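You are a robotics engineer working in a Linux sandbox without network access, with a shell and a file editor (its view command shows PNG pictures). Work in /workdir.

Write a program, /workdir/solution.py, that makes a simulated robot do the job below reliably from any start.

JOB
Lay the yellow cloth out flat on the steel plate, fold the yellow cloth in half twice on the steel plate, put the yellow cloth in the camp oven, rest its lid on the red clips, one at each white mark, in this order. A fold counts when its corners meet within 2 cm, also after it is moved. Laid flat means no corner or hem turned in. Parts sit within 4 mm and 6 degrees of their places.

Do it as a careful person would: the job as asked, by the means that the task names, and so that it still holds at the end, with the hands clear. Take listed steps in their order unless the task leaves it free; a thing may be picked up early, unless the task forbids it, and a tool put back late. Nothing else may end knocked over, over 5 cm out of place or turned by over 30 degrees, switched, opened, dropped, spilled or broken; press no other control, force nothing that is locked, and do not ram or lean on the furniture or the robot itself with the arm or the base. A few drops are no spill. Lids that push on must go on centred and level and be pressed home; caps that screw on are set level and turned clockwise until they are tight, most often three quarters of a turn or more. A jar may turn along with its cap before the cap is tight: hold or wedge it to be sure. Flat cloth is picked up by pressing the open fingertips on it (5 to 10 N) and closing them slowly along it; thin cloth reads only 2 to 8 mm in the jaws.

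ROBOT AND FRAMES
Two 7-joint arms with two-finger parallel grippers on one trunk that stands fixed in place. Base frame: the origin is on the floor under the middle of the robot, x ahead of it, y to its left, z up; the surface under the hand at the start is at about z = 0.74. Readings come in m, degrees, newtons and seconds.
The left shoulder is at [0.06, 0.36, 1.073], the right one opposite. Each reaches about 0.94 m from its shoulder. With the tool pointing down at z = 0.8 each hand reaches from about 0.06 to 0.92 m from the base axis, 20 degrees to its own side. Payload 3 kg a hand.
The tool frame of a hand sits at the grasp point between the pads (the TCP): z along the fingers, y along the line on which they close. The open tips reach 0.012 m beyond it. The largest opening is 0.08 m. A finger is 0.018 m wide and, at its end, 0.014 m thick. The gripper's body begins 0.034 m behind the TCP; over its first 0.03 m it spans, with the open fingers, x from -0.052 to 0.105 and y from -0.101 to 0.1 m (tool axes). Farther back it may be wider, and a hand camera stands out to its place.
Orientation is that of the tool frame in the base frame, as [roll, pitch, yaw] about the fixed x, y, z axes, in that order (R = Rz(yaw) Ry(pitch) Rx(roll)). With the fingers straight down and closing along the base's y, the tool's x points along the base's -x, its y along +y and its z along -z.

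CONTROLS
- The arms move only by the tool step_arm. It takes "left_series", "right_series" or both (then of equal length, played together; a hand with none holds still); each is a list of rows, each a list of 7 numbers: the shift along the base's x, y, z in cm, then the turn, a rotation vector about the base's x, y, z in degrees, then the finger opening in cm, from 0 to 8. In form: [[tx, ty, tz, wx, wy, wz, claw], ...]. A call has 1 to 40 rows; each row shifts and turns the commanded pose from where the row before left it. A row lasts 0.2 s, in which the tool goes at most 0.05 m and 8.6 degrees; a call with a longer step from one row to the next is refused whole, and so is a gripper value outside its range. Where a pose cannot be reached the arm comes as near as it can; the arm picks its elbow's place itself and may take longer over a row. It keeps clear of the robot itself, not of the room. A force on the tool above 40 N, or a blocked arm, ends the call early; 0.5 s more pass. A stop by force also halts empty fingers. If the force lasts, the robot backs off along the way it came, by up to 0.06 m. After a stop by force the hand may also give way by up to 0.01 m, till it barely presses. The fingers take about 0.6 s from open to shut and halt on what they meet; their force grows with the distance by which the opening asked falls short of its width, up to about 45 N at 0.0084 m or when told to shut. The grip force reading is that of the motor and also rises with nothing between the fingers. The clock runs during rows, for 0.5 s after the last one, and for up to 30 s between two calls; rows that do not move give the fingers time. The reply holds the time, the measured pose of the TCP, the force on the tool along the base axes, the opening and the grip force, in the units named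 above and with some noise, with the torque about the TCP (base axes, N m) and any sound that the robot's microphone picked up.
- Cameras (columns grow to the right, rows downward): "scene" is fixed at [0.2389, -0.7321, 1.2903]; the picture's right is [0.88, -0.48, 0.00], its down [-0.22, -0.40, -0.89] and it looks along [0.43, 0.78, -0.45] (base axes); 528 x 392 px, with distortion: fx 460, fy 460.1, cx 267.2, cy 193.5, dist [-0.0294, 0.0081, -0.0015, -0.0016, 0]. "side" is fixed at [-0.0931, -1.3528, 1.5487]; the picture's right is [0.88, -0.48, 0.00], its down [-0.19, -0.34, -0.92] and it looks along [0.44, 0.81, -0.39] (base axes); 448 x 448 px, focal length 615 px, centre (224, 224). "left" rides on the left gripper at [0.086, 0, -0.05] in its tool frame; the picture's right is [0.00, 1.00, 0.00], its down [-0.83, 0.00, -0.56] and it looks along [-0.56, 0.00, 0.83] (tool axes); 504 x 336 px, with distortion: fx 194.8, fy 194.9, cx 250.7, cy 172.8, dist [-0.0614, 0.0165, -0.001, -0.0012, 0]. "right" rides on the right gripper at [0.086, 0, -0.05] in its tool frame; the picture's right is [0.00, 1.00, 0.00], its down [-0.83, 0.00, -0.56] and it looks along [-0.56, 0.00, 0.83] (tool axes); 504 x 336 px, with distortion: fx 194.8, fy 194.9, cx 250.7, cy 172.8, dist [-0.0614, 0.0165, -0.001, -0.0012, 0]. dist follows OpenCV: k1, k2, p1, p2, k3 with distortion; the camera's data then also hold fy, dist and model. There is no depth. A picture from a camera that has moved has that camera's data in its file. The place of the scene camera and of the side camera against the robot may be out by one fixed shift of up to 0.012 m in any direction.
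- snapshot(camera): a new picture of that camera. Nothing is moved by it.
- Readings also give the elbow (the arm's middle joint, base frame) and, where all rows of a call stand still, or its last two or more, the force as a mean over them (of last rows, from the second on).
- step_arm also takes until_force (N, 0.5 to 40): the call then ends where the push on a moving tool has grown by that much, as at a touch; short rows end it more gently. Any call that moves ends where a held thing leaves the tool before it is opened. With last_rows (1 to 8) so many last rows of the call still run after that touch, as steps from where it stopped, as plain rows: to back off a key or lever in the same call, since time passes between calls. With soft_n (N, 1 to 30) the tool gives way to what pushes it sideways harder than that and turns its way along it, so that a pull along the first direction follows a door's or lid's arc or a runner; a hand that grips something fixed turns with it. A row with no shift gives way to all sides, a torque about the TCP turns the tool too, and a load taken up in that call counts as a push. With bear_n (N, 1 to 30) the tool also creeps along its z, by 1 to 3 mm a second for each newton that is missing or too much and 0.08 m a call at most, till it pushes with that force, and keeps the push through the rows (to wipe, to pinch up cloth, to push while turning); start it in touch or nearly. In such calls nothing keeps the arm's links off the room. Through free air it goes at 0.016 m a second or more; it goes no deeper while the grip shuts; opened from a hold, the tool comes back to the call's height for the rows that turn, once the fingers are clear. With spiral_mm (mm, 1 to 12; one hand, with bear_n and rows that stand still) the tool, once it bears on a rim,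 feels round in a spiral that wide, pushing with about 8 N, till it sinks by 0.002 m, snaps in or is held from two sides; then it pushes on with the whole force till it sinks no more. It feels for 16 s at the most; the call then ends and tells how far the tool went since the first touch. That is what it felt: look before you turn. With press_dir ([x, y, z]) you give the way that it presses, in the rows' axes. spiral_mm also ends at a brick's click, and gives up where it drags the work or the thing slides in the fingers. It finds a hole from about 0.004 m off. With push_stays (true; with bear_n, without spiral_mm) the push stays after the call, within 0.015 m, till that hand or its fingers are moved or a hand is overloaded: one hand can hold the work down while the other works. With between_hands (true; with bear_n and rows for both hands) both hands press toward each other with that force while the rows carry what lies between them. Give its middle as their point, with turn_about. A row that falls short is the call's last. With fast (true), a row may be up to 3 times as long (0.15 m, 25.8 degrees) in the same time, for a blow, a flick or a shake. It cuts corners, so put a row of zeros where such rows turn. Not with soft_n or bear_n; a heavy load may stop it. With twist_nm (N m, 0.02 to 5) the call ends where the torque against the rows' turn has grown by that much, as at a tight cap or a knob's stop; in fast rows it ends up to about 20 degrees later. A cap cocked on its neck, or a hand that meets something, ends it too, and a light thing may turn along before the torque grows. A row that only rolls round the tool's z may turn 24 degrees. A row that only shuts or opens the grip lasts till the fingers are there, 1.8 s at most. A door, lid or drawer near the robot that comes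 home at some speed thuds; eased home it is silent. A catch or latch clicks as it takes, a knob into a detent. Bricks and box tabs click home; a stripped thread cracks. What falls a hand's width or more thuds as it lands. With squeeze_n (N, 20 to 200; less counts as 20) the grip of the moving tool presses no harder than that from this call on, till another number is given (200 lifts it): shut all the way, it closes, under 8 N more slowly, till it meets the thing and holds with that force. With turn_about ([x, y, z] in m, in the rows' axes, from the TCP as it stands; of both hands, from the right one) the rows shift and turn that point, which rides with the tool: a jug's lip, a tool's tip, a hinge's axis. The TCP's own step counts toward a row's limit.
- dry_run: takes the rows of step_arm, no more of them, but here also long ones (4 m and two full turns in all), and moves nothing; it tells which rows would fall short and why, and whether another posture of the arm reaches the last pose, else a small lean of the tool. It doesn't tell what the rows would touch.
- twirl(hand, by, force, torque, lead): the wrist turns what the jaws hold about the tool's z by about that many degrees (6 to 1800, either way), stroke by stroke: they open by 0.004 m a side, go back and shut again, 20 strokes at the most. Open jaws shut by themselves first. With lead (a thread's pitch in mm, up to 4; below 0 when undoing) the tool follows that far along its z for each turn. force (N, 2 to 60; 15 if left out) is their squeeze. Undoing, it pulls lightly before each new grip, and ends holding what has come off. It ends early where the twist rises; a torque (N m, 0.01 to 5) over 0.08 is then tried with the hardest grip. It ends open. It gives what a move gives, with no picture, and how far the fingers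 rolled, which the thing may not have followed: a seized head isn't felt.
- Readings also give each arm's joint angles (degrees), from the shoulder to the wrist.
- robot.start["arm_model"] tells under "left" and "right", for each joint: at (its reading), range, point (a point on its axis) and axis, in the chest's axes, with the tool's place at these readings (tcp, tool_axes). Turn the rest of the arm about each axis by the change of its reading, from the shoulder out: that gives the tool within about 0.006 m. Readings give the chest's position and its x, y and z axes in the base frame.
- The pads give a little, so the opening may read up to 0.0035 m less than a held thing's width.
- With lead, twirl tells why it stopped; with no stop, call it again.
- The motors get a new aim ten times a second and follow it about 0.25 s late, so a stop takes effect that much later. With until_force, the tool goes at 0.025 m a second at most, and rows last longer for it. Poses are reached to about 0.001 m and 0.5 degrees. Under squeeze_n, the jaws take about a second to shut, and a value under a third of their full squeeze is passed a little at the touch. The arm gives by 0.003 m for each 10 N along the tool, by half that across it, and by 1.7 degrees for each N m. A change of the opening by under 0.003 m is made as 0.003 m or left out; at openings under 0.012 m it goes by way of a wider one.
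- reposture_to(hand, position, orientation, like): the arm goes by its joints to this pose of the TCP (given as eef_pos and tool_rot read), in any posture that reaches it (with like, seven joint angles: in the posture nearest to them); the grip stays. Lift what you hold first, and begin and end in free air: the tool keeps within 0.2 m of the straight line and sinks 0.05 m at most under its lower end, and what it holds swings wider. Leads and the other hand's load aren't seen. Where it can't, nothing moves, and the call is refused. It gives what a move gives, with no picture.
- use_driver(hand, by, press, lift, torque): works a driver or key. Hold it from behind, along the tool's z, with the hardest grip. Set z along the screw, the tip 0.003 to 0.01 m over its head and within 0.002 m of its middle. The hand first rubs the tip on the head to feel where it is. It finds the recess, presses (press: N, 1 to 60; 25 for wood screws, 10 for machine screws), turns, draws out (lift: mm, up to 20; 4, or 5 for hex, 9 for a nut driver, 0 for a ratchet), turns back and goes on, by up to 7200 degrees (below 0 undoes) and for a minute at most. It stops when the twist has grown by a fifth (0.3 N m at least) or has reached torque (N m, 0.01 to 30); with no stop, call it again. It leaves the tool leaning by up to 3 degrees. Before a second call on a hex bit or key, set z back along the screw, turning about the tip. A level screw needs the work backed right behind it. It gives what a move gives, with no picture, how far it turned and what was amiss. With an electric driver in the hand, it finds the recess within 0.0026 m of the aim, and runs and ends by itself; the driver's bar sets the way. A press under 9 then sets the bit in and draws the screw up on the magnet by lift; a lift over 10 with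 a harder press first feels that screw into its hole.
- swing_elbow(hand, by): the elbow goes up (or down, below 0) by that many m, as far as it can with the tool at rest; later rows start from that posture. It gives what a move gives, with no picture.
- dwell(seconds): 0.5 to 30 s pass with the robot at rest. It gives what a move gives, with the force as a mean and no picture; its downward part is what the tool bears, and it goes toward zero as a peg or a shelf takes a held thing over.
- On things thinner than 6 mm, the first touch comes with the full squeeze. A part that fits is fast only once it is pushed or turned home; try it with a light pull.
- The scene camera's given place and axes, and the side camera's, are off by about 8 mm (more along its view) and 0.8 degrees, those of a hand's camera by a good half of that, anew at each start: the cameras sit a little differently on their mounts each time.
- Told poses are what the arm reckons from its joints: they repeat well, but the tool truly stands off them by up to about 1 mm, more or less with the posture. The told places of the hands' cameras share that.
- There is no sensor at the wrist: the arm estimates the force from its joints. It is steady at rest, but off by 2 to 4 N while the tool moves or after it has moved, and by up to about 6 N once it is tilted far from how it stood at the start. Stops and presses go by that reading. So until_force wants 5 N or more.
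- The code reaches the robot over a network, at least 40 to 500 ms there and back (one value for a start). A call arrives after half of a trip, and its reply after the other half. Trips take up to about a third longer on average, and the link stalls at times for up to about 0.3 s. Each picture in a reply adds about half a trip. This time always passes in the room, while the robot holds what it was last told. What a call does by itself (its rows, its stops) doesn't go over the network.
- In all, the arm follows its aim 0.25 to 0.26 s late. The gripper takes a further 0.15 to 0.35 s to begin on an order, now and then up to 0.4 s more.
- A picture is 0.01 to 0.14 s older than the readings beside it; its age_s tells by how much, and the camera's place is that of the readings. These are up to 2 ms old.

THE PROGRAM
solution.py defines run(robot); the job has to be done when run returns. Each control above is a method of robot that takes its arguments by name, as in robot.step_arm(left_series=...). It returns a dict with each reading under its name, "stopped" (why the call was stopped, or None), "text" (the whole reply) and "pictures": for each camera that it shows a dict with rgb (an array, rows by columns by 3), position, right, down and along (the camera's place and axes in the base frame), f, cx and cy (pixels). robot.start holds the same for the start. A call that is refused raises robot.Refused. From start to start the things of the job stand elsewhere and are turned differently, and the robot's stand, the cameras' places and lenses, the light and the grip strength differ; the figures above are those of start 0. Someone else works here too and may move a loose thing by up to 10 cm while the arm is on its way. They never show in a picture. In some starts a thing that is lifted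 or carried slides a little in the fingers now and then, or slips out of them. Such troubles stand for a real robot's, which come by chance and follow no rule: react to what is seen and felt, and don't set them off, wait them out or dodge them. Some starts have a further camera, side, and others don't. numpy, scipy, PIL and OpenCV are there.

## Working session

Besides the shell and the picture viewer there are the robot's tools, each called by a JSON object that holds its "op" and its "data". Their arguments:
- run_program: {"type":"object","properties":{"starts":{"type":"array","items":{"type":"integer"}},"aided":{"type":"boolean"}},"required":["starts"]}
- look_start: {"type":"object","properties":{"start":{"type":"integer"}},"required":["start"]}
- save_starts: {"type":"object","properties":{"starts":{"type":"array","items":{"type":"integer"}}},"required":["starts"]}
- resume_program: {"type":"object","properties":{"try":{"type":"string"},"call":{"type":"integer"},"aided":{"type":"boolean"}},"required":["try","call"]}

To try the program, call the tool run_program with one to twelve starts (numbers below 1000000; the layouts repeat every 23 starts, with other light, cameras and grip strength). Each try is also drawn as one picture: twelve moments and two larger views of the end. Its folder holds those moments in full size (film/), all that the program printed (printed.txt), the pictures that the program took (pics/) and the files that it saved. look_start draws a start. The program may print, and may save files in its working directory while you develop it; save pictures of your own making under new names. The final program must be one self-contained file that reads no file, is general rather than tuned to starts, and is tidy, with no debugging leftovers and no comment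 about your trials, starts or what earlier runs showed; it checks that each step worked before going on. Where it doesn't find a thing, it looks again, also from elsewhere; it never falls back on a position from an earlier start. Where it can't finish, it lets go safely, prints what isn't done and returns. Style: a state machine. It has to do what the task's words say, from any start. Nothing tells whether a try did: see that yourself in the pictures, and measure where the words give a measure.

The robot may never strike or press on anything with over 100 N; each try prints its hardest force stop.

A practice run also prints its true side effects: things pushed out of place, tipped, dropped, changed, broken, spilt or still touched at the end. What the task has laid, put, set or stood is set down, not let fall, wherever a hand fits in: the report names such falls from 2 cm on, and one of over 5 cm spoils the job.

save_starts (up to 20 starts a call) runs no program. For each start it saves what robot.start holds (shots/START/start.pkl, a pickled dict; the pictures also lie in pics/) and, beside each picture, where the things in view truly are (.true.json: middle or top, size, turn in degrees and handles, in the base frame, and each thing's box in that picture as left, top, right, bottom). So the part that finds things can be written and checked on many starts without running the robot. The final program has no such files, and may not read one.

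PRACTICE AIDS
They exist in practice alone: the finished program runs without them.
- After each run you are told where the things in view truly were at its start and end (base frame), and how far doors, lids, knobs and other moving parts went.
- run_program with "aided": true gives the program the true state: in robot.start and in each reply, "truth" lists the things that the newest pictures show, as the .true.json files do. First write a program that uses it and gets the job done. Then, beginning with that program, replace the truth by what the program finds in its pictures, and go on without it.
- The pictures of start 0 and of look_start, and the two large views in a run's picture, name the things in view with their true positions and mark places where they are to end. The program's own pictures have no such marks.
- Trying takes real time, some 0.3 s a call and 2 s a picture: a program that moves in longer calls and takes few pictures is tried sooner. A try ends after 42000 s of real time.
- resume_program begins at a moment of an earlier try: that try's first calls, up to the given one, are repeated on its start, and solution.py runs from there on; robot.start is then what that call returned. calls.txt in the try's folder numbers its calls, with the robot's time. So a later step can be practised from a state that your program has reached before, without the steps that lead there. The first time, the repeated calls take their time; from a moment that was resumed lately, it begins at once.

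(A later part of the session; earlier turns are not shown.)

```bash
cd /workdir/dev; cat src/75_fitter.py src/50_oven.py
```

```text
# ---------------------------------------------------------------- handling the oven, the clips and the lid

CAMERA = np.array([0.086, 0.0, -0.05])      # a hand camera's place in its tool frame
CLOSE_UP = 0.125                # the camera's height over a clip or its place
OVERVIEW = 0.24                 # and over the oven or the lid


def leaning(toward):
    """Fingers swung toward a heading, which adds reach and points the camera straight down."""
    return tool(toward + 180, -30)


class Fitter:
    """What the hands do to the oven, the clips and the lid.

    A part and its place are looked at from like poses, so that the camera's errors cancel.
    """

    def __init__(self, arms, plate):
        self.arms, self.z = arms, plate.z

    def look_down(self, hand, xy, z, toward=0.0, opening=None):
        """The view from a camera at this place, or as near to it as the arm reaches."""
        arm, axes = xy - SHOULDER[hand], leaning(toward)
        place = at(SHOULDER[hand] + arm * min(1.0, (0.89 if z < self.z + 0.24 else 0.84) / length(arm)), z) - axes @ CAMERA
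        shift = place - self.arms.tcp(hand)
        if length(shift[:2]) > 0.15 or abs(shift[2]) > 0.07 or np.trace(axes.T @ self.arms.axes(hand)) < 2.9:
            above = {hand: Pose(at(place, max(place[2], self.z + 0.17)), axes, opening)}
            if cramped(hand, place, axes):
                self.arms.wing(hand, leaning(-SIDE[hand]), opening)
                self.arms.move(above)
            else:
                self.arms.travel(above)
        self.arms.arrive({hand: Pose(place, axes, opening)})
        return self.arms.look(hand)

    def see_round(self, hand, around, radius, z, back=0.0):
        """A view of a round edge from above its middle, or from so far back; and where that middle is."""
        for _ in range(3):
            view = self.look_down(hand, around - [back, 0], z + OVERVIEW, opening=None if self.arms.holds(hand) else 8)
            around, last = vote_circle(view, around, 0.16, radius, z), around
            if length(around - last) < 0.025:
                break
        return view, around

    def see_oven(self, around, yaw=None, back=0.055):
        """The oven, and the view in which it was found."""
        view, around = self.see_round('right', around, RIM - WALL / 2, self.z + RIM_TOP, back)
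        return find_oven(view, around, self.z, yaw), view

    def see_lid(self, hand, around, z):
        return find_lid(*self.see_round(hand, around, LID - WALL, z + LID_EDGE), z)

    def draw_oven(self, oven, shift, turn):
        """Pinch the oven's wall and draw it along; taken beside the line of pull, it turns by itself."""
        arms, side = self.arms, heading(shift) - np.degrees(np.arcsin(np.clip(0.06 * np.radians(turn) / length(shift), -0.7, 0.7)))

        def way(share, height, opening=None):
            angle = side + share * turn
            return {'right': Pose(at(ring(oven.centre + share * shift, RIM, angle), self.z + RIM_TOP + height), tool(angle - 90), opening)}

        arms.travel(way(0, 0.07, 3))
        arms.arrive(way(0, 0.025))
        if arms.move(way(0, 0.001), step=0.004, until_force=10):
            raise Trouble('the fingers met the rim of the oven')
        arms.work(('right',), [0, 0])
        if not 0.002 < arms.width('right') < 0.01:
            raise Trouble('the wall of the oven is not in the fingers')
        arms.move(way(1, 0.001), step=0.004, turn=2)
        arms.work(('right',), [3, 3])
        arms.rise(('right',), self.z + RIM_TOP + 0.06)

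    def clip_grip(self, xy, toward, z):
        """The pose whose fingertips stand on a rail or rim of height z, at the two ends of a clip at xy."""
        axes = leaning(toward)
        return Pose(at(xy - 0.0025 * unit(toward), z) - TIP * axes[:, 2], axes)

    def see_clip(self, clip, top, toward):
        """A clip from straight above, followed if it is no longer where it was."""
        for _ in range(4):
            view = self.look_down('right', clip.place, top + CLOSE_UP, toward, 3.2)
            seen = find_clips(view, clip.place, 0.13, top)
            if not seen:
                break
            clip = seen[0]
            if length(clip.place - view.place[:2]) < 0.008:
                return find_clips(view, clip.place, 0.018, top)[0]
        raise Trouble('the clip is not in sight')

    def take_clip(self, clip, seat, toward):
        """Lift a clip by its ends off a rail or rim; returns how far ahead of and above the intended grip it is held."""
        arms = self.arms
        clip = self.see_clip(clip, seat + CLIP_BACK, toward)
        LOGCLIP(self, clip)
        if np.abs(clip.size - CLIP).max() > 0.003:
            raise Trouble('a clip does not stand upright')
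        toward += wrap(clip.yaw + 90 - toward, 180)
        arms.move({'right': self.clip_grip(clip.place, toward, seat + 0.03)})
        arms.arrive({'right': self.clip_grip(clip.place, toward, seat + 0.009)}, within=0.0006, step=0.02)
        if arms.move({'right': Pose(arms.tcp('right') - 0.0078 * UP)}, step=0.003, until_force=12):
            raise Trouble('the fingers met the clip too soon')
        arms.work(('right',), [0, 0, 0])
        self.check_clip()
        grip = arms.tcp('right') - self.clip_grip(clip.place, toward, seat).place
        arms.move({'right': Pose(arms.tcp('right') + 0.03 * UP)}, step=0.006)
        self.check_clip()
        return grip[:2] @ unit(toward), grip[2]

    def check_clip(self):
        if abs(self.arms.width('right') - CLIP[0] + 0.001) > 0.003:
            raise Slipped('the clip is not in the fingers')

    def facing(self, oven, mark):
        """The heading, inward or outward, that the right hand leans to at a mark."""
        reach = heading(ring(oven.centre, RIM, mark) - SHOULDER['right']) - 25
        return reach + wrap(mark - reach, 180)

    def see_mark(self, oven, mark):
        seat = self.z + RIM_TOP
        view = self.look_down('right', ring(oven.centre, RIM - 0.014, mark), seat + CLIP_BACK + CLOSE_UP, self.facing(oven, mark))
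        place = spot_mark(view, ring(oven.centre, RIM - WALL / 2, mark), mark, seat)
        LOGMARK(self, place, mark)
        return place

    def set_clip(self, place, seat, toward, grip):
        """Lower the held clip onto a rim or rail, feeling for its slot, and let go once it is borne."""
        arms = self.arms
        for offset in (0, 0.8, -0.8, 1.6, -1.6, 2.4, -2.4, 3.2, -3.2):
            self.check_clip()
            aim = self.clip_grip(place + (grip[0] + offset / 1000) * unit(toward), toward, seat + grip[1])
            arms.arrive({'right': Pose(aim.place + 0.022 * UP, aim.axes)}, within=0.0005, step=0.02)
            borne = arms.move({'right': Pose(arms.tcp('right') - 0.031 * UP)}, step=0.003, until_force=8)
            short = arms.tcp('right')[2] - aim.place[2]
            if borne and abs(short) < 0.006:
                break
            arms.move({'right': Pose(at(arms.tcp('right'), aim.place[2] + 0.024))}, step=0.01)
            if short < 0:
                raise Trouble('there is no rim under the clip')
        else:
            raise Trouble('the clip does not go over the rim')
        OUT.append('%.0f' % (offset * 10))
        arms.work(('right',), [3.2, 3.2])
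        arms.move({'right': Pose(arms.tcp('right') + 0.03 * UP)}, step=0.012)

    def draw_lid(self, lid, goal):
        """Hook the left fingertips behind the lid's raised edge and draw it along the table."""
        arms, way = self.arms, unit(heading(goal - lid.centre))
        axes = leaning(heading(lid.centre - SHOULDER['left']))

        def tips(xy, height):
            return {'left': Pose(at(xy, self.z + height) - TIP * axes[:, 2], axes, 0)}

        hook = lid.centre + (LID - 0.035) * way
        arms.travel(tips(hook, 0.1))
        arms.arrive(tips(hook, 0.04))
        if arms.move(tips(hook, LID_TOP + 0.0075), step=0.004, until_force=10):
            raise Trouble('the fingers met the lid too soon')
        arms.move(tips(goal + (LID - 0.015) * way, LID_TOP + 0.0075), step=0.008)
        arms.move(tips(goal + (LID - 0.025) * way, 0.03), tips(goal + (LID - 0.025) * way, 0.1), step=0.02)

    def lid_grip(self, hand, lid, height=0.0, opening=None):
        yaw = -90 * SIDE[hand] + wrap(lid.yaw + 90 * SIDE[hand], 180)
        return {hand: Pose(at(lid.centre, lid.z + HANDLE - 0.004 + height), tool(yaw), opening)}

    def take_lid(self, hand, lid):
        arms = self.arms
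        arms.travel(self.lid_grip(hand, lid, 0.07, 5))
        arms.arrive(self.lid_grip(hand, lid, 0.035), within=0.001)
        if arms.move(self.lid_grip(hand, lid), step=0.005, until_force=10):
            raise Trouble('the fingers met the lid too soon')
        arms.work((hand,), [0, 0, 0])
        self.check_lid(hand)

    def carry_lid(self, hand, goal):
        """Take the held lid to where the Lid goal says and lower it; returns how far above that it comes to rest."""
        arms, now, aim = self.arms, self.arms.tcp(hand), self.lid_grip(hand, goal, 0.013)[hand]
        yaw = attitude(hand, arms.axes(hand))[2]
        axes = tool(yaw + wrap(goal.yaw - yaw, 180))
        high = max(now[2], aim.place[2] - 0.013)
        high += 0.025 if high > self.z + LID_SEAT else 0.015
        arms.move({hand: Pose(at(now, high))}, step=0.008)
        arms.move({hand: Pose(at(aim.place, high), axes)}, step=0.02, turn=5)
        arms.arrive({hand: Pose(aim.place, axes)}, within=0.001, step=0.006)
        self.check_lid(hand)
        arms.move({hand: Pose(arms.tcp(hand) - 0.02 * UP)}, step=0.002, until_force=8)
        return arms.tcp(hand)[2] - aim.place[2] + 0.013

    def leave_lid(self, hand):
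        self.arms.work((hand,), [2, 3, 4, 5])
        self.arms.move({hand: Pose(self.arms.tcp(hand) + 0.06 * UP)}, step=0.02)

    def check_lid(self, hand):
        if not 0.008 < self.arms.width(hand) < 0.016:
            raise Slipped('the handle of the lid is not in the fingers')


# ---------------------------------------------------------------- the oven, its clips and its lid

RIM = 0.128                     # radius of the middle of the oven's wall
WALL = 0.004
MARK = 0.034                    # how far a white mark runs down the wall
RIM_TOP = 0.092                 # heights above the table
LUG_TOP = 0.07
RAIL_TOP = 0.025
OVEN_FLOOR = 0.026
LID_SEAT = 0.089                # of the lid's underside, when it rests on the clips
CLIP = np.array([0.020, 0.013])
CLIP_BACK = 0.005               # how far a clip stands above what it sits on
LID = 0.136                     # the lid's radius, and heights above its underside
LID_TOP = 0.010
LID_EDGE = 0.025
HANDLE = 0.046


@dataclass
class Oven:
    centre: np.ndarray
    yaw: float                  # heading of the white mark at right angles to the lugs; the lid's handle belongs along it

    @property
    def marks(self):
        return self.yaw + 72.0 * np.arange(5)


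@dataclass
class Clip:
    place: np.ndarray
    yaw: float                  # of its length
    size: np.ndarray


@dataclass
class Lid:
    centre: np.ndarray
    yaw: float                  # of its handle
    z: float                    # of its underside


def vote_circle(view, around, reach, radius, z):
    """The likeliest centre of a circle that is darker within than without."""
    step = 0.002
    plan = Plan(view, around, reach + radius + 0.01, z, step)
    slope = np.nan_to_num(np.dstack(np.gradient(cv2.GaussianBlur(plan.colours[..., LIGHT], (5, 5), 0.9))[::-1]))
    slope /= np.maximum(np.linalg.norm(slope, axis=2, keepdims=True), 0.06)
    ticks = np.arange(-int(radius / step) - 3, int(radius / step) + 4) * step
    spokes = np.dstack(np.meshgrid(ticks, ticks))
    radii = np.maximum(np.linalg.norm(spokes, axis=2, keepdims=True), step)
    band = np.exp(-((radii - radius) / 0.002) ** 2)
    kernel = np.float32(spokes / radii * band / band.sum())
    score = sum(cv2.filter2D(slope[..., k], -1, kernel[..., k], borderType=cv2.BORDER_CONSTANT) for k in (0, 1))
    score[np.linalg.norm(plan.xy - around, axis=2) > reach] = -1
    return plan.xy[np.unravel_index(np.argmax(score), score.shape)]


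def find_rim(view, around, reach, radius, z):
    """Centre and radius of a round edge, where a dark inner wall meets its light top; None if there is none."""
    centre = vote_circle(view, around, reach, radius, z)
    angles, offsets = np.arange(0, 360, 1.5), np.arange(-0.005, 0.0051, 0.00025)
    light = view.sample(at(ring(centre, radius + offsets, angles[:, None]), z))[..., LIGHT]
    rise = ndimage.gaussian_filter1d(np.exp(light), 3, axis=1, order=1)
    good = np.isfinite(rise).all(1) & (np.nan_to_num(rise).max(1) > 0.005)
    rise = rise[good]
    peak = np.maximum(rise - 0.6 * rise.max(1, keepdims=True), 0) * (np.abs(offsets - offsets[np.argmax(rise, 1), None]) < 0.002)
    points = ring(centre, radius + peak @ offsets / peak.sum(1), angles[good])
    if len(points) < 50:
        return None

    def gaps(x):
        return np.linalg.norm(points - x[:2], axis=1) - x[2]

    x = least_squares(gaps, np.r_[centre, radius], loss='cauchy', f_scale=0.0007).x
    LOGRIM(len(points), np.mean(np.abs(gaps(x)) < 0.0015), x[2] - radius)
    return (x[:2], x[2]) if np.mean(np.abs(gaps(x)) < 0.0015) > 0.55 and abs(x[2] - radius) < 0.005 else None


def find_marks(view, centre, top):
    """Headings of the five white marks, from their lower ends inside the wall."""
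    angles = np.arange(0, 360, 0.25)
    depths = np.linspace(MARK - 0.012, MARK - 0.003, 6)
    light = np.mean([view.sample(at(ring(centre, RIM - WALL / 2, angles), top - depth))[:, LIGHT] for depth in depths], 0)
    light[unit(angles).T @ (view.place[:2] - centre) > RIM - 0.025] = np.nan
    flanks = np.maximum(np.roll(light, 18), np.roll(light, -18))
    stripe = ndimage.uniform_filter1d(np.nan_to_num(np.clip(light - flanks, 0, 1)), 15, mode='wrap').reshape(5, -1)
    best = np.argmax(stripe.sum(0))
    if (stripe[:, best] > 0.15).sum() < 2:
        raise Trouble('the white marks are not in sight')
    return Oven(centre, angles[best]).marks


def find_oven(view, around, z, yaw=None):
    """The oven from above. A lug tells which mark is which, unless a rough yaw is given."""
    rim = find_rim(view, around, 0.16, RIM - WALL / 2, z + RIM_TOP)
    if rim is None:
        raise Trouble('the oven is not in sight')
    centre = rim[0]
    marks = find_marks(view, centre, z + RIM_TOP)
    if yaw is not None:
        return Oven(centre, min(marks, key=lambda mark: abs(wrap(mark - yaw))))

    def lug(angle):
        if unit(angle) @ (view.place[:2] - centre) < 0.03:
            return 0.0
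        spots = ring(centre, RIM + 0.015, angle + np.array([[-8, -4, 0, 4, 8], [15, 16, 17, 18, 19], [-15, -16, -17, -18, -19]]))
        on, *beside = view.sample(at(spots, z + LUG_TOP)).mean(1) * (4, 0, 1)
        return np.nan_to_num(min(length(on - other) for other in beside))

    lugs = [max(lug(mark - 90), lug(mark + 90)) for mark in marks]
    LOGRIM('lug', *sorted(lugs)[-2:])
    if max(lugs) < 0.15:
        raise Trouble('no lug of the oven is in sight')
    return Oven(centre, marks[np.argmax(lugs)])


def spot_mark(view, around, mark, top):
    """The middle of the rim at a mark, from a camera just inside the wall, which sees the mark as a small patch."""
    step, middle = 0.0002, top - MARK / 2
    ticks = np.arange(-75, 76) * step
    grid = around + ticks[:, None, None] * unit(mark) + ticks[:, None] * unit(mark + 90)
    light = np.nan_to_num(view.sample(at(grid, middle))[..., LIGHT])
    deep = abs((around - view.place[:2]) @ unit(mark)) * MARK / (view.place[2] - middle)
    patch, flank = (ndimage.uniform_filter(light, (2 * int(deep / step / 2) + 1, wide)) for wide in (39, 13))
    patch = ndimage.gaussian_filter(patch - (np.roll(flank, 30, 1) + np.roll(flank, -30, 1)) / 2, 2)[40:-40, 40:-40]
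    best = np.unravel_index(np.argmax(patch), patch.shape)
    LOGRIM('patch', patch[best])
    if patch[best] < 0.15:
        raise Trouble('the white mark is not where it was')
    return grid[40:-40, 40:-40][best] + (WALL / 2 + 0.0002) * unit(mark)


def find_clips(view, around, reach, z):
    """The red things whose tops are at the height z, the nearest to around first."""
    plan = Plan(view, around, reach, z, 0.00025 if reach < 0.05 else 0.001)
    labels, count = ndimage.label((plan.colours[..., GREEN] < -0.36) & (plan.colours[..., WARM] > 0.5))
    clips = []
    for k in range(count):
        points = plan.xy[labels == k + 1]
        if 0.4 < len(points) * plan.step ** 2 / CLIP.prod() < 4:
            middle, along = fit_line(points)
            size = np.sqrt(12) * np.std((points - middle) @ np.array([along, [-along[1], along[0]]]).T, axis=0)
            clips.append(Clip(middle, heading(along), size))
    return sorted(clips, key=lambda clip: length(clip.place - around))


def find_lid(view, around, z):
    """The lid from above, its underside taken to be at the height z."""
    rim = find_rim(view, around, 0.17, LID - WALL, z + LID_EDGE)
    if rim is None:
        raise Trouble('the lid is not in sight')
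    ticks = np.arange(-0.02, 0.0201, 0.0005)

    def bar(yaw):
        grid = rim[0] + 0.5 * ticks[:, None, None] * unit(yaw + 90) + ticks[:, None] * unit(yaw)
        return np.nansum(np.diff(view.sample(at(grid, z + HANDLE))[..., LIGHT].mean(1)) ** 2)

    yaws = np.arange(-90.0, 90)
    bars = ndimage.gaussian_filter1d([bar(yaw) for yaw in yaws], 1.5, mode='wrap')
    if bars.max() <= 5 * np.median(bars):
        raise Trouble('the handle of the lid is not in sight')
    return Lid(rim[0], yaws[np.argmax(bars)], z)
```

```bash
cd /workdir/dev; cat src/10_base.py src/60_arms.py src/20_view.py
```

```text
"""Store a camp oven: spread and fold the cloth, put it in the oven, set the clips, rest the lid on them.

The job is a state machine (class Job). Everything is found in the pictures of the two hand
cameras, which are first calibrated on the edges of the steel plate. Lengths are in metres,
angles in degrees, finger openings in centimetres, all in the base frame.
"""
from collections import Counter
from contextlib import suppress
from dataclasses import dataclass
from itertools import product

import cv2
import numpy as np
from scipy import ndimage
from scipy.optimize import least_squares
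from scipy.spatial.transform import Rotation

HANDS = ('left', 'right')
SIDE = {'left': 1, 'right': -1}
SHOULDER = {hand: np.array([0.06, 0.36 * SIDE[hand]]) for hand in HANDS}
SURFACE_Z = 0.74                # rough height of the table, refined by the calibration
PLUMB_REACH = 0.78              # from a shoulder, with the fingers straight down
TIP = 0.012                     # fingertips beyond the TCP
UP = np.array([0.0, 0.0, 1.0])


class Trouble(Exception):
    """A step did not work out."""


class Slipped(Trouble):
    """A hand lost what it held."""


class Unseen(Trouble):
    """A thing is not in the picture."""


class Unreachable(Trouble):
    """An arm fell short of a pose."""


# ---------------------------------------------------------------- geometry

def unit(angle):
    return np.array([np.cos(np.radians(angle)), np.sin(np.radians(angle))])


def heading(v):
    return float(np.degrees(np.arctan2(v[1], v[0])))


def wrap(angle, period=360.0):
    return (angle + period / 2) % period - period / 2


def length(v):
    return float(np.linalg.norm(v))


def at(xy, z):
    """Points in the plane, given a height."""
    xy = np.asarray(xy, float)[..., :2]
    return np.concatenate([xy, np.broadcast_to(np.asarray(z, float)[..., None], xy.shape[:-1] + (1,))], -1)


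def ring(centre, radius, angles):
    """Points at these headings round a centre."""
    return centre + np.asarray(radius)[..., None] * np.moveaxis(unit(np.asarray(angles)), 0, -1)


def spin(axis, angle):
    return Rotation.from_rotvec(np.asarray(axis, float) * angle, degrees=True).as_matrix()


def tipped(toward, angle):
    """The turn that swings downward fingers toward a heading."""
    return spin(at(unit(toward - 90), 0), angle)


def tool(yaw=0.0, lean=0.0):
    """Fingers down with the camera on the side opposite to yaw; lean swings the fingers toward yaw."""
    return tipped(yaw, lean) @ spin(UP, yaw) @ np.diag([-1.0, 1.0, -1.0])


def fit_line(points):
    """Middle and direction of the line through points."""
    middle = points.mean(0)
    return middle, np.linalg.svd(points - middle, full_matrices=False)[2][0]


def crossing(a, u, b, v):
    """Where the lines a + s u and b + t v meet."""
    return a + u * np.linalg.solve(np.array([u, -v]).T, b - a)[0]


def disc(radius):
    return cv2.getStructuringElement(cv2.MORPH_ELLIPSE, (2 * radius + 1, 2 * radius + 1))


def box_corners(x, y, z):
    return np.array([[a, b, c] for a in x for b in y for c in z])


# ---------------------------------------------------------------- the arms

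@dataclass
class Pose:
    """Where a hand is to go; whatever is None stays as it is."""
    place: object = None
    axes: object = None
    opening: float = None


def attitude(hand, axes):
    """The tool's tilt (a level rotation vector) and its yaw, the latter within the range of that wrist."""
    normal = np.cross(-UP, axes[:, 2])
    tilt = normal / max(length(normal), 1e-9) * np.degrees(np.arctan2(length(normal), -axes[2, 2]))
    middle = -63.0 * SIDE[hand]
    return np.r_[tilt[:2], middle + wrap(heading(-spin(tilt, -1) @ axes[:, 0]) - middle)]


def cramped(hand, place, axes):
    """Whether a hand points outward close to its shoulder: unless the elbow is swung out, the wrist may flip there."""
    arm = place[:2] - SHOULDER[hand]
    return length(arm) < 0.71 and axes[:2, 2] @ unit(heading(arm)) > 0.35


class Arms:
    """The two arms: their last readings, their moves and their cameras."""

    def __init__(self, robot):
        self.robot, self.state = robot, robot.start
        self.opening = {hand: min(8.0, round(100 * self.width(hand), 1)) for hand in HANDS}
        self.mounts = {hand: np.zeros(6) for hand in HANDS}
        self.table = dict.fromkeys(HANDS)
        self.knocks = 0

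    def tcp(self, hand):
        return np.array(self.state[hand + '_eef_pos'])

    def axes(self, hand):
        return Rotation.from_euler('xyz', self.state[hand + '_tool_rot'], degrees=True).as_matrix()

    def width(self, hand):
        return self.state[hand + '_grip_width']

    def force(self, hand):
        return np.array(self.state[hand + '_force'])

    def look(self, hand):
        picture = self.robot.snapshot(camera=hand)['pictures'][hand]
        view = View(picture, self.tcp(hand), self.axes(hand), self.width(hand), self.mounts[hand], self.table[hand])
        self.table[hand] = view.table
        return view

    def rows(self, ways, step, turn):
        """Rows for straight moves through ways, each of which gives some hands a Pose."""
        hands = [hand for hand in HANDS if any(hand in way for way in ways)]
        now = {h: np.r_[self.tcp(h), attitude(h, self.axes(h)), self.opening[h]] for h in hands}
        tracks = {h: [now[h]] for h in hands}
        for way in ways:
            goal = {h: now[h].copy() for h in hands}
            for h, pose in way.items():
                if pose.place is not None:
                    goal[h][:3] = pose.place
                if pose.axes is not None:
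                    goal[h][3:6] = attitude(h, pose.axes)
                if pose.opening is not None:
                    goal[h][6] = pose.opening
            gaps = [goal[h] - now[h] for h in hands]
            count = int(max(max(length(g[:3]) / step, (length(g[3:5]) + abs(g[5])) / turn) for g in gaps)) + 1
            for h in hands:
                tracks[h] += list(np.linspace(now[h], goal[h], count + 1)[1:])
            now = goal
        series = {}
        for h in hands:
            track = np.array(tracks[h])
            turns = (Rotation.from_rotvec(at(track[:, 3:5], 0), degrees=True)
                     * Rotation.from_rotvec(track[:, 5:6] * UP, degrees=True))
            series[h] = np.c_[100 * np.diff(track[:, :3], axis=0),
                              (turns[1:] * turns[:-1].inv()).as_rotvec(degrees=True), track[1:, 6]].tolist()
        return series

    def play(self, series, **options):
        """Run rows. Returns whether a touch ended them; any other stop is trouble."""
        for first in range(0, max(map(len, series.values())), 40):
            part = {hand: rows[first:first + 40] for hand, rows in series.items()}
            self.state = self.robot.step_arm(**{hand + '_series': rows for hand, rows in part.items()}, **options)
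            self.opening.update({hand: rows[-1][6] for hand, rows in part.items()})
            stopped = self.state['stopped']
            if stopped and 'left the tool' in stopped:
                raise Slipped('a hand lost its hold')
            if stopped and 'until_force' in options:
                return True
            if stopped:
                self.knocks += 1
                raise Trouble('a move was stopped: ' + stopped)
            if 'out of reach' in self.state['text']:
                raise Unreachable('a pose is out of reach')
        return False

    def move(self, *ways, step=0.045, turn=8.0, **options):
        return self.play(self.rows(ways, step, turn), **options)

    def travel(self, way):
        """Go through free air to poses; on the way each arm turns, high up, into a plain posture with its elbow out."""
        def station(hand, place, axes):
            arm = place[:2] - SHOULDER[hand]
            reach = np.clip(length(arm), 0.65 if cramped(hand, place, axes) else 0.56, 0.7)
            return at(SHOULDER[hand] + reach * unit(heading(arm)), max(place[2], SURFACE_Z + 0.24))

        self.rise(way, SURFACE_Z + 0.14)
        self.move({hand: Pose(station(hand, self.tcp(hand), self.axes(hand)), None, pose.opening) for hand, pose in way.items()})
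        for hand, pose in way.items():
            self.reposture(hand, station(hand, pose.place, pose.axes), pose.axes)
        self.move(way)

    def wing(self, hand, axes, opening):
        """Go to a pose ahead of the shoulder and swing the elbow out, ready for cramped poses."""
        self.travel({hand: Pose(at(SHOULDER[hand] + 0.65 * unit(-9 * SIDE[hand]), SURFACE_Z + 0.25), axes, opening)})
        self.state = self.robot.swing_elbow(hand=hand, by=-0.05)

    def reposture(self, hand, place, axes):
        inward = -SIDE[hand] * heading(place[:2] - SHOULDER[hand])
        roll = inward + SIDE[hand] * attitude(hand, axes)[2]
        out = float(np.interp(roll, (-205, -185, 85, 100), (55, 15, 15, 0)))
        for like in ({'like': [inward - out, 20, out, 110, 0, 50, float(np.clip(roll, -200, 112))]}, {}):
            try:
                self.state = self.robot.reposture_to(
                    hand=hand, position=place.tolist(),
                    orientation=Rotation.from_matrix(axes).as_euler('xyz', degrees=True).tolist(), **like)
                return
            except self.robot.Refused:
                log('REFUSED', self.state[hand + '_joint angles'])
                continue
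        self.move({hand: Pose(place, axes)})

    def arrive(self, *ways, within=0.002, **options):
        """Move, then take out what is left of the distance to the last way."""
        self.move(*ways, {hand: Pose() for hand in ways[-1]}, **options)
        for _ in range(3):
            gaps = {hand: pose.place - self.tcp(hand) for hand, pose in ways[-1].items()}
            if all(length(gap) < within for gap in gaps.values()):
                return
            self.move({hand: Pose(self.tcp(hand) + gap * (1 if length(gap) > 0.003 else 0.6), ways[-1][hand].axes)
                       for hand, gap in gaps.items()})

    def work(self, hands, openings, shift=(0, 0, 0), **options):
        """Rows that run through finger openings, all with the same shift of the hands."""
        rows = [[*(100 * np.asarray(shift, float)), 0, 0, 0, opening] for opening in openings]
        return self.play({hand: rows for hand in hands}, **options)

    def shut(self, hands, **options):
        """Close the fingers fully; a soft thing that gives way in them can end a call early."""
        for _ in range(4):
            with suppress(Slipped):
                return self.work(hands, [0, 0], **options)

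    def holds(self, hand):
        return self.opening[hand] == 0 and self.width(hand) > 0.0008

    def rise(self, hands, z):
        """Lift hands straight up to at least a height."""
        low = {hand: Pose(at(self.tcp(hand), z)) for hand in hands if self.tcp(hand)[2] < z - 0.005}
        if low:
            with suppress(Unreachable):
                self.move(low)
        if any(self.tcp(hand)[2] < z - 0.04 for hand in low):
            raise Unreachable('a hand does not get clear')


# ---------------------------------------------------------------- pictures

GREEN, WARM, LIGHT = range(3)


class View:
    """A hand camera's picture, as log colours against those of the table top.

    The channels are GREEN (green over red and blue), WARM (red over blue) and LIGHT. Pixels
    that show the hand itself are NaN. Where little of the table shows, its colour is the one given.
    """

    def __init__(self, picture, tcp, axes, opening, mount, table=None):
        self.told_place = np.array(picture['position'], float)
        self.told_axes = np.array([picture['right'], picture['down'], picture['along']], float).T
        self.focal = np.array([picture['f'], picture.get('fy', picture['f'])], float)
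        self.centre = np.array([picture['cx'], picture['cy']], float)
        self.dist = np.array(picture.get('dist', np.zeros(5)), float)
        self.remount(mount)
        r, g, b = np.moveaxis(np.log(picture['rgb'].astype(np.float32) + 4), 2, 0)
        self.colours = np.dstack([g - (r + b) / 2, r - b, (r + g + b) / 3])
        self.colours[self._hand_mask(tcp, axes, opening)] = np.nan
        self.table = self._table_colour(table)
        self.colours -= self.table

    def remount(self, mount):
        """Correct the told camera pose by a shift and a turn in the camera's own axes."""
        self.place = self.told_place + self.told_axes @ mount[:3]
        self.axes = self.told_axes @ Rotation.from_rotvec(mount[3:], degrees=True).as_matrix()

    def _hand_mask(self, tcp, axes, opening):
        mask = np.zeros(self.colours.shape[:2], np.uint8)
        for side in (-1, 1):
            span = side * (opening / 2 + np.array([-0.004, 0.021]))
            finger = box_corners((-0.013, 0.013), span, (-0.036, TIP + 0.003))
            cv2.fillConvexPoly(mask, cv2.convexHull(self.project(tcp + finger @ axes.T).astype(np.int32)), 1)
        mask[int(self.project(tcp + axes @ [0.036, 0, -0.027])[1]):] = 1
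        return mask > 0

    def _table_colour(self, last):
        smooth = cv2.blur(self.colours, (5, 5)).reshape(-1, 3)
        green = smooth[(smooth[:, GREEN] > 0.07) & (np.abs(smooth[:, WARM]) < 0.22) & (smooth[:, LIGHT] > 3.6)]
        if len(green) < 6000 and last is not None:
            return last
        if len(green) < 1500:
            raise Trouble('the table top is not in the picture')
        rough = np.median(green, axis=0)
        return np.median(green[np.abs(green[:, WARM] - rough[WARM]) < 0.05], axis=0)

    def project(self, points):
        q = (np.asarray(points, float) - self.place) @ self.axes
        depth = np.maximum(q[..., 2], 1e-3)
        x, y = q[..., 0] / depth, q[..., 1] / depth
        r2 = np.minimum(x * x + y * y, 4.0)
        k1, k2, p1, p2, k3 = self.dist
        gain = 1 + r2 * (k1 + r2 * (k2 + r2 * k3))
        flat = np.stack([x * gain + 2 * p1 * x * y + p2 * (r2 + 2 * x * x),
                         y * gain + 2 * p2 * x * y + p1 * (r2 + 2 * y * y)], -1)
        return np.clip(flat * self.focal + self.centre, -3000, 3000)

    def rays(self, pixels):
        """Lines of sight in the camera's own axes."""
        flat = (np.asarray(pixels, float).reshape(-1, 1, 2) - self.centre) / self.focal
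        stop = (cv2.TERM_CRITERIA_COUNT, 30, 0)
        return at(cv2.undistortPointsIter(flat, np.eye(3), self.dist, None, None, stop)[:, 0], 1.0)

    def drop(self, rays, z):
        """Where lines of sight meet the height z."""
        ways = rays @ self.axes.T
        return (self.place + ways * ((z - self.place[2]) / ways[:, 2])[:, None])[:, :2]

    def sample(self, points):
        """The colours seen at points in space."""
        pixels = self.project(points).astype(np.float32)
        grid = pixels.reshape(-1, pixels.shape[-2], 2)
        seen = cv2.remap(self.colours, grid, None, cv2.INTER_LINEAR, borderValue=(np.nan,) * 3)
        return seen.reshape(pixels.shape[:-1] + (3,))


class Plan:
    """A view redrawn as a square map of one height; rows run along y, columns along x."""

    def __init__(self, view, centre, reach, z, step):
        self.step, self.z = step, z
        self.origin = np.asarray(centre, float)[:2] - reach
        ticks = np.arange(int(2 * reach / step) + 1)
        self.xy = self.points(np.dstack(np.meshgrid(ticks, ticks)))
        self.colours = view.sample(at(self.xy, z))

    def points(self, cells):
        return self.origin + self.step * np.asarray(cells, float)

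    def read(self, layer, points):
        """The values of a layer of this map at points."""
        cells = (np.asarray(points) - self.origin) / self.step
        return ndimage.map_coordinates(layer.astype(np.float32), [cells[..., 1], cells[..., 0]], order=1)


def find_step(view, points, normals, z, reach, level):
    """Trace an edge: near each point, where level(colours) passes from below 0 to above 0 along the normal.

    Returns the places found and which of the points they belong to.
    """
    offsets = np.arange(-reach - 0.004, reach + 0.0041, 0.0005)
    levels = level(view.sample(at(points[:, None] + normals[..., None, :] * offsets[:, None], z)))
    levels = np.clip(levels, -1, 1)
    span = 8
    sums = np.cumsum(np.nan_to_num(levels), 1) / span
    after, before = sums[:, 2 * span:] - sums[:, span:-span], sums[:, span:-span] - sums[:, :-2 * span]
    best = np.argmax(after - before, 1)
    rows = np.arange(len(points))
    window = levels[rows[:, None], best[:, None] + np.arange(1, 2 * span + 1)]
    good = (window[:, :3].mean(1) < -0.5) & (window[:, -3:].mean(1) > 0.5) & np.isfinite(window).all(1)
    low, high = window[:, :3].mean(1, keepdims=True), window[:, -3:].mean(1, keepdims=True)
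    share = ((window - low) / np.maximum(high - low, 1e-3)).mean(1)
    shift = offsets[best] + 0.00025 + 0.008 * (1 - share)
    return (points + normals * shift[:, None])[good], good
```

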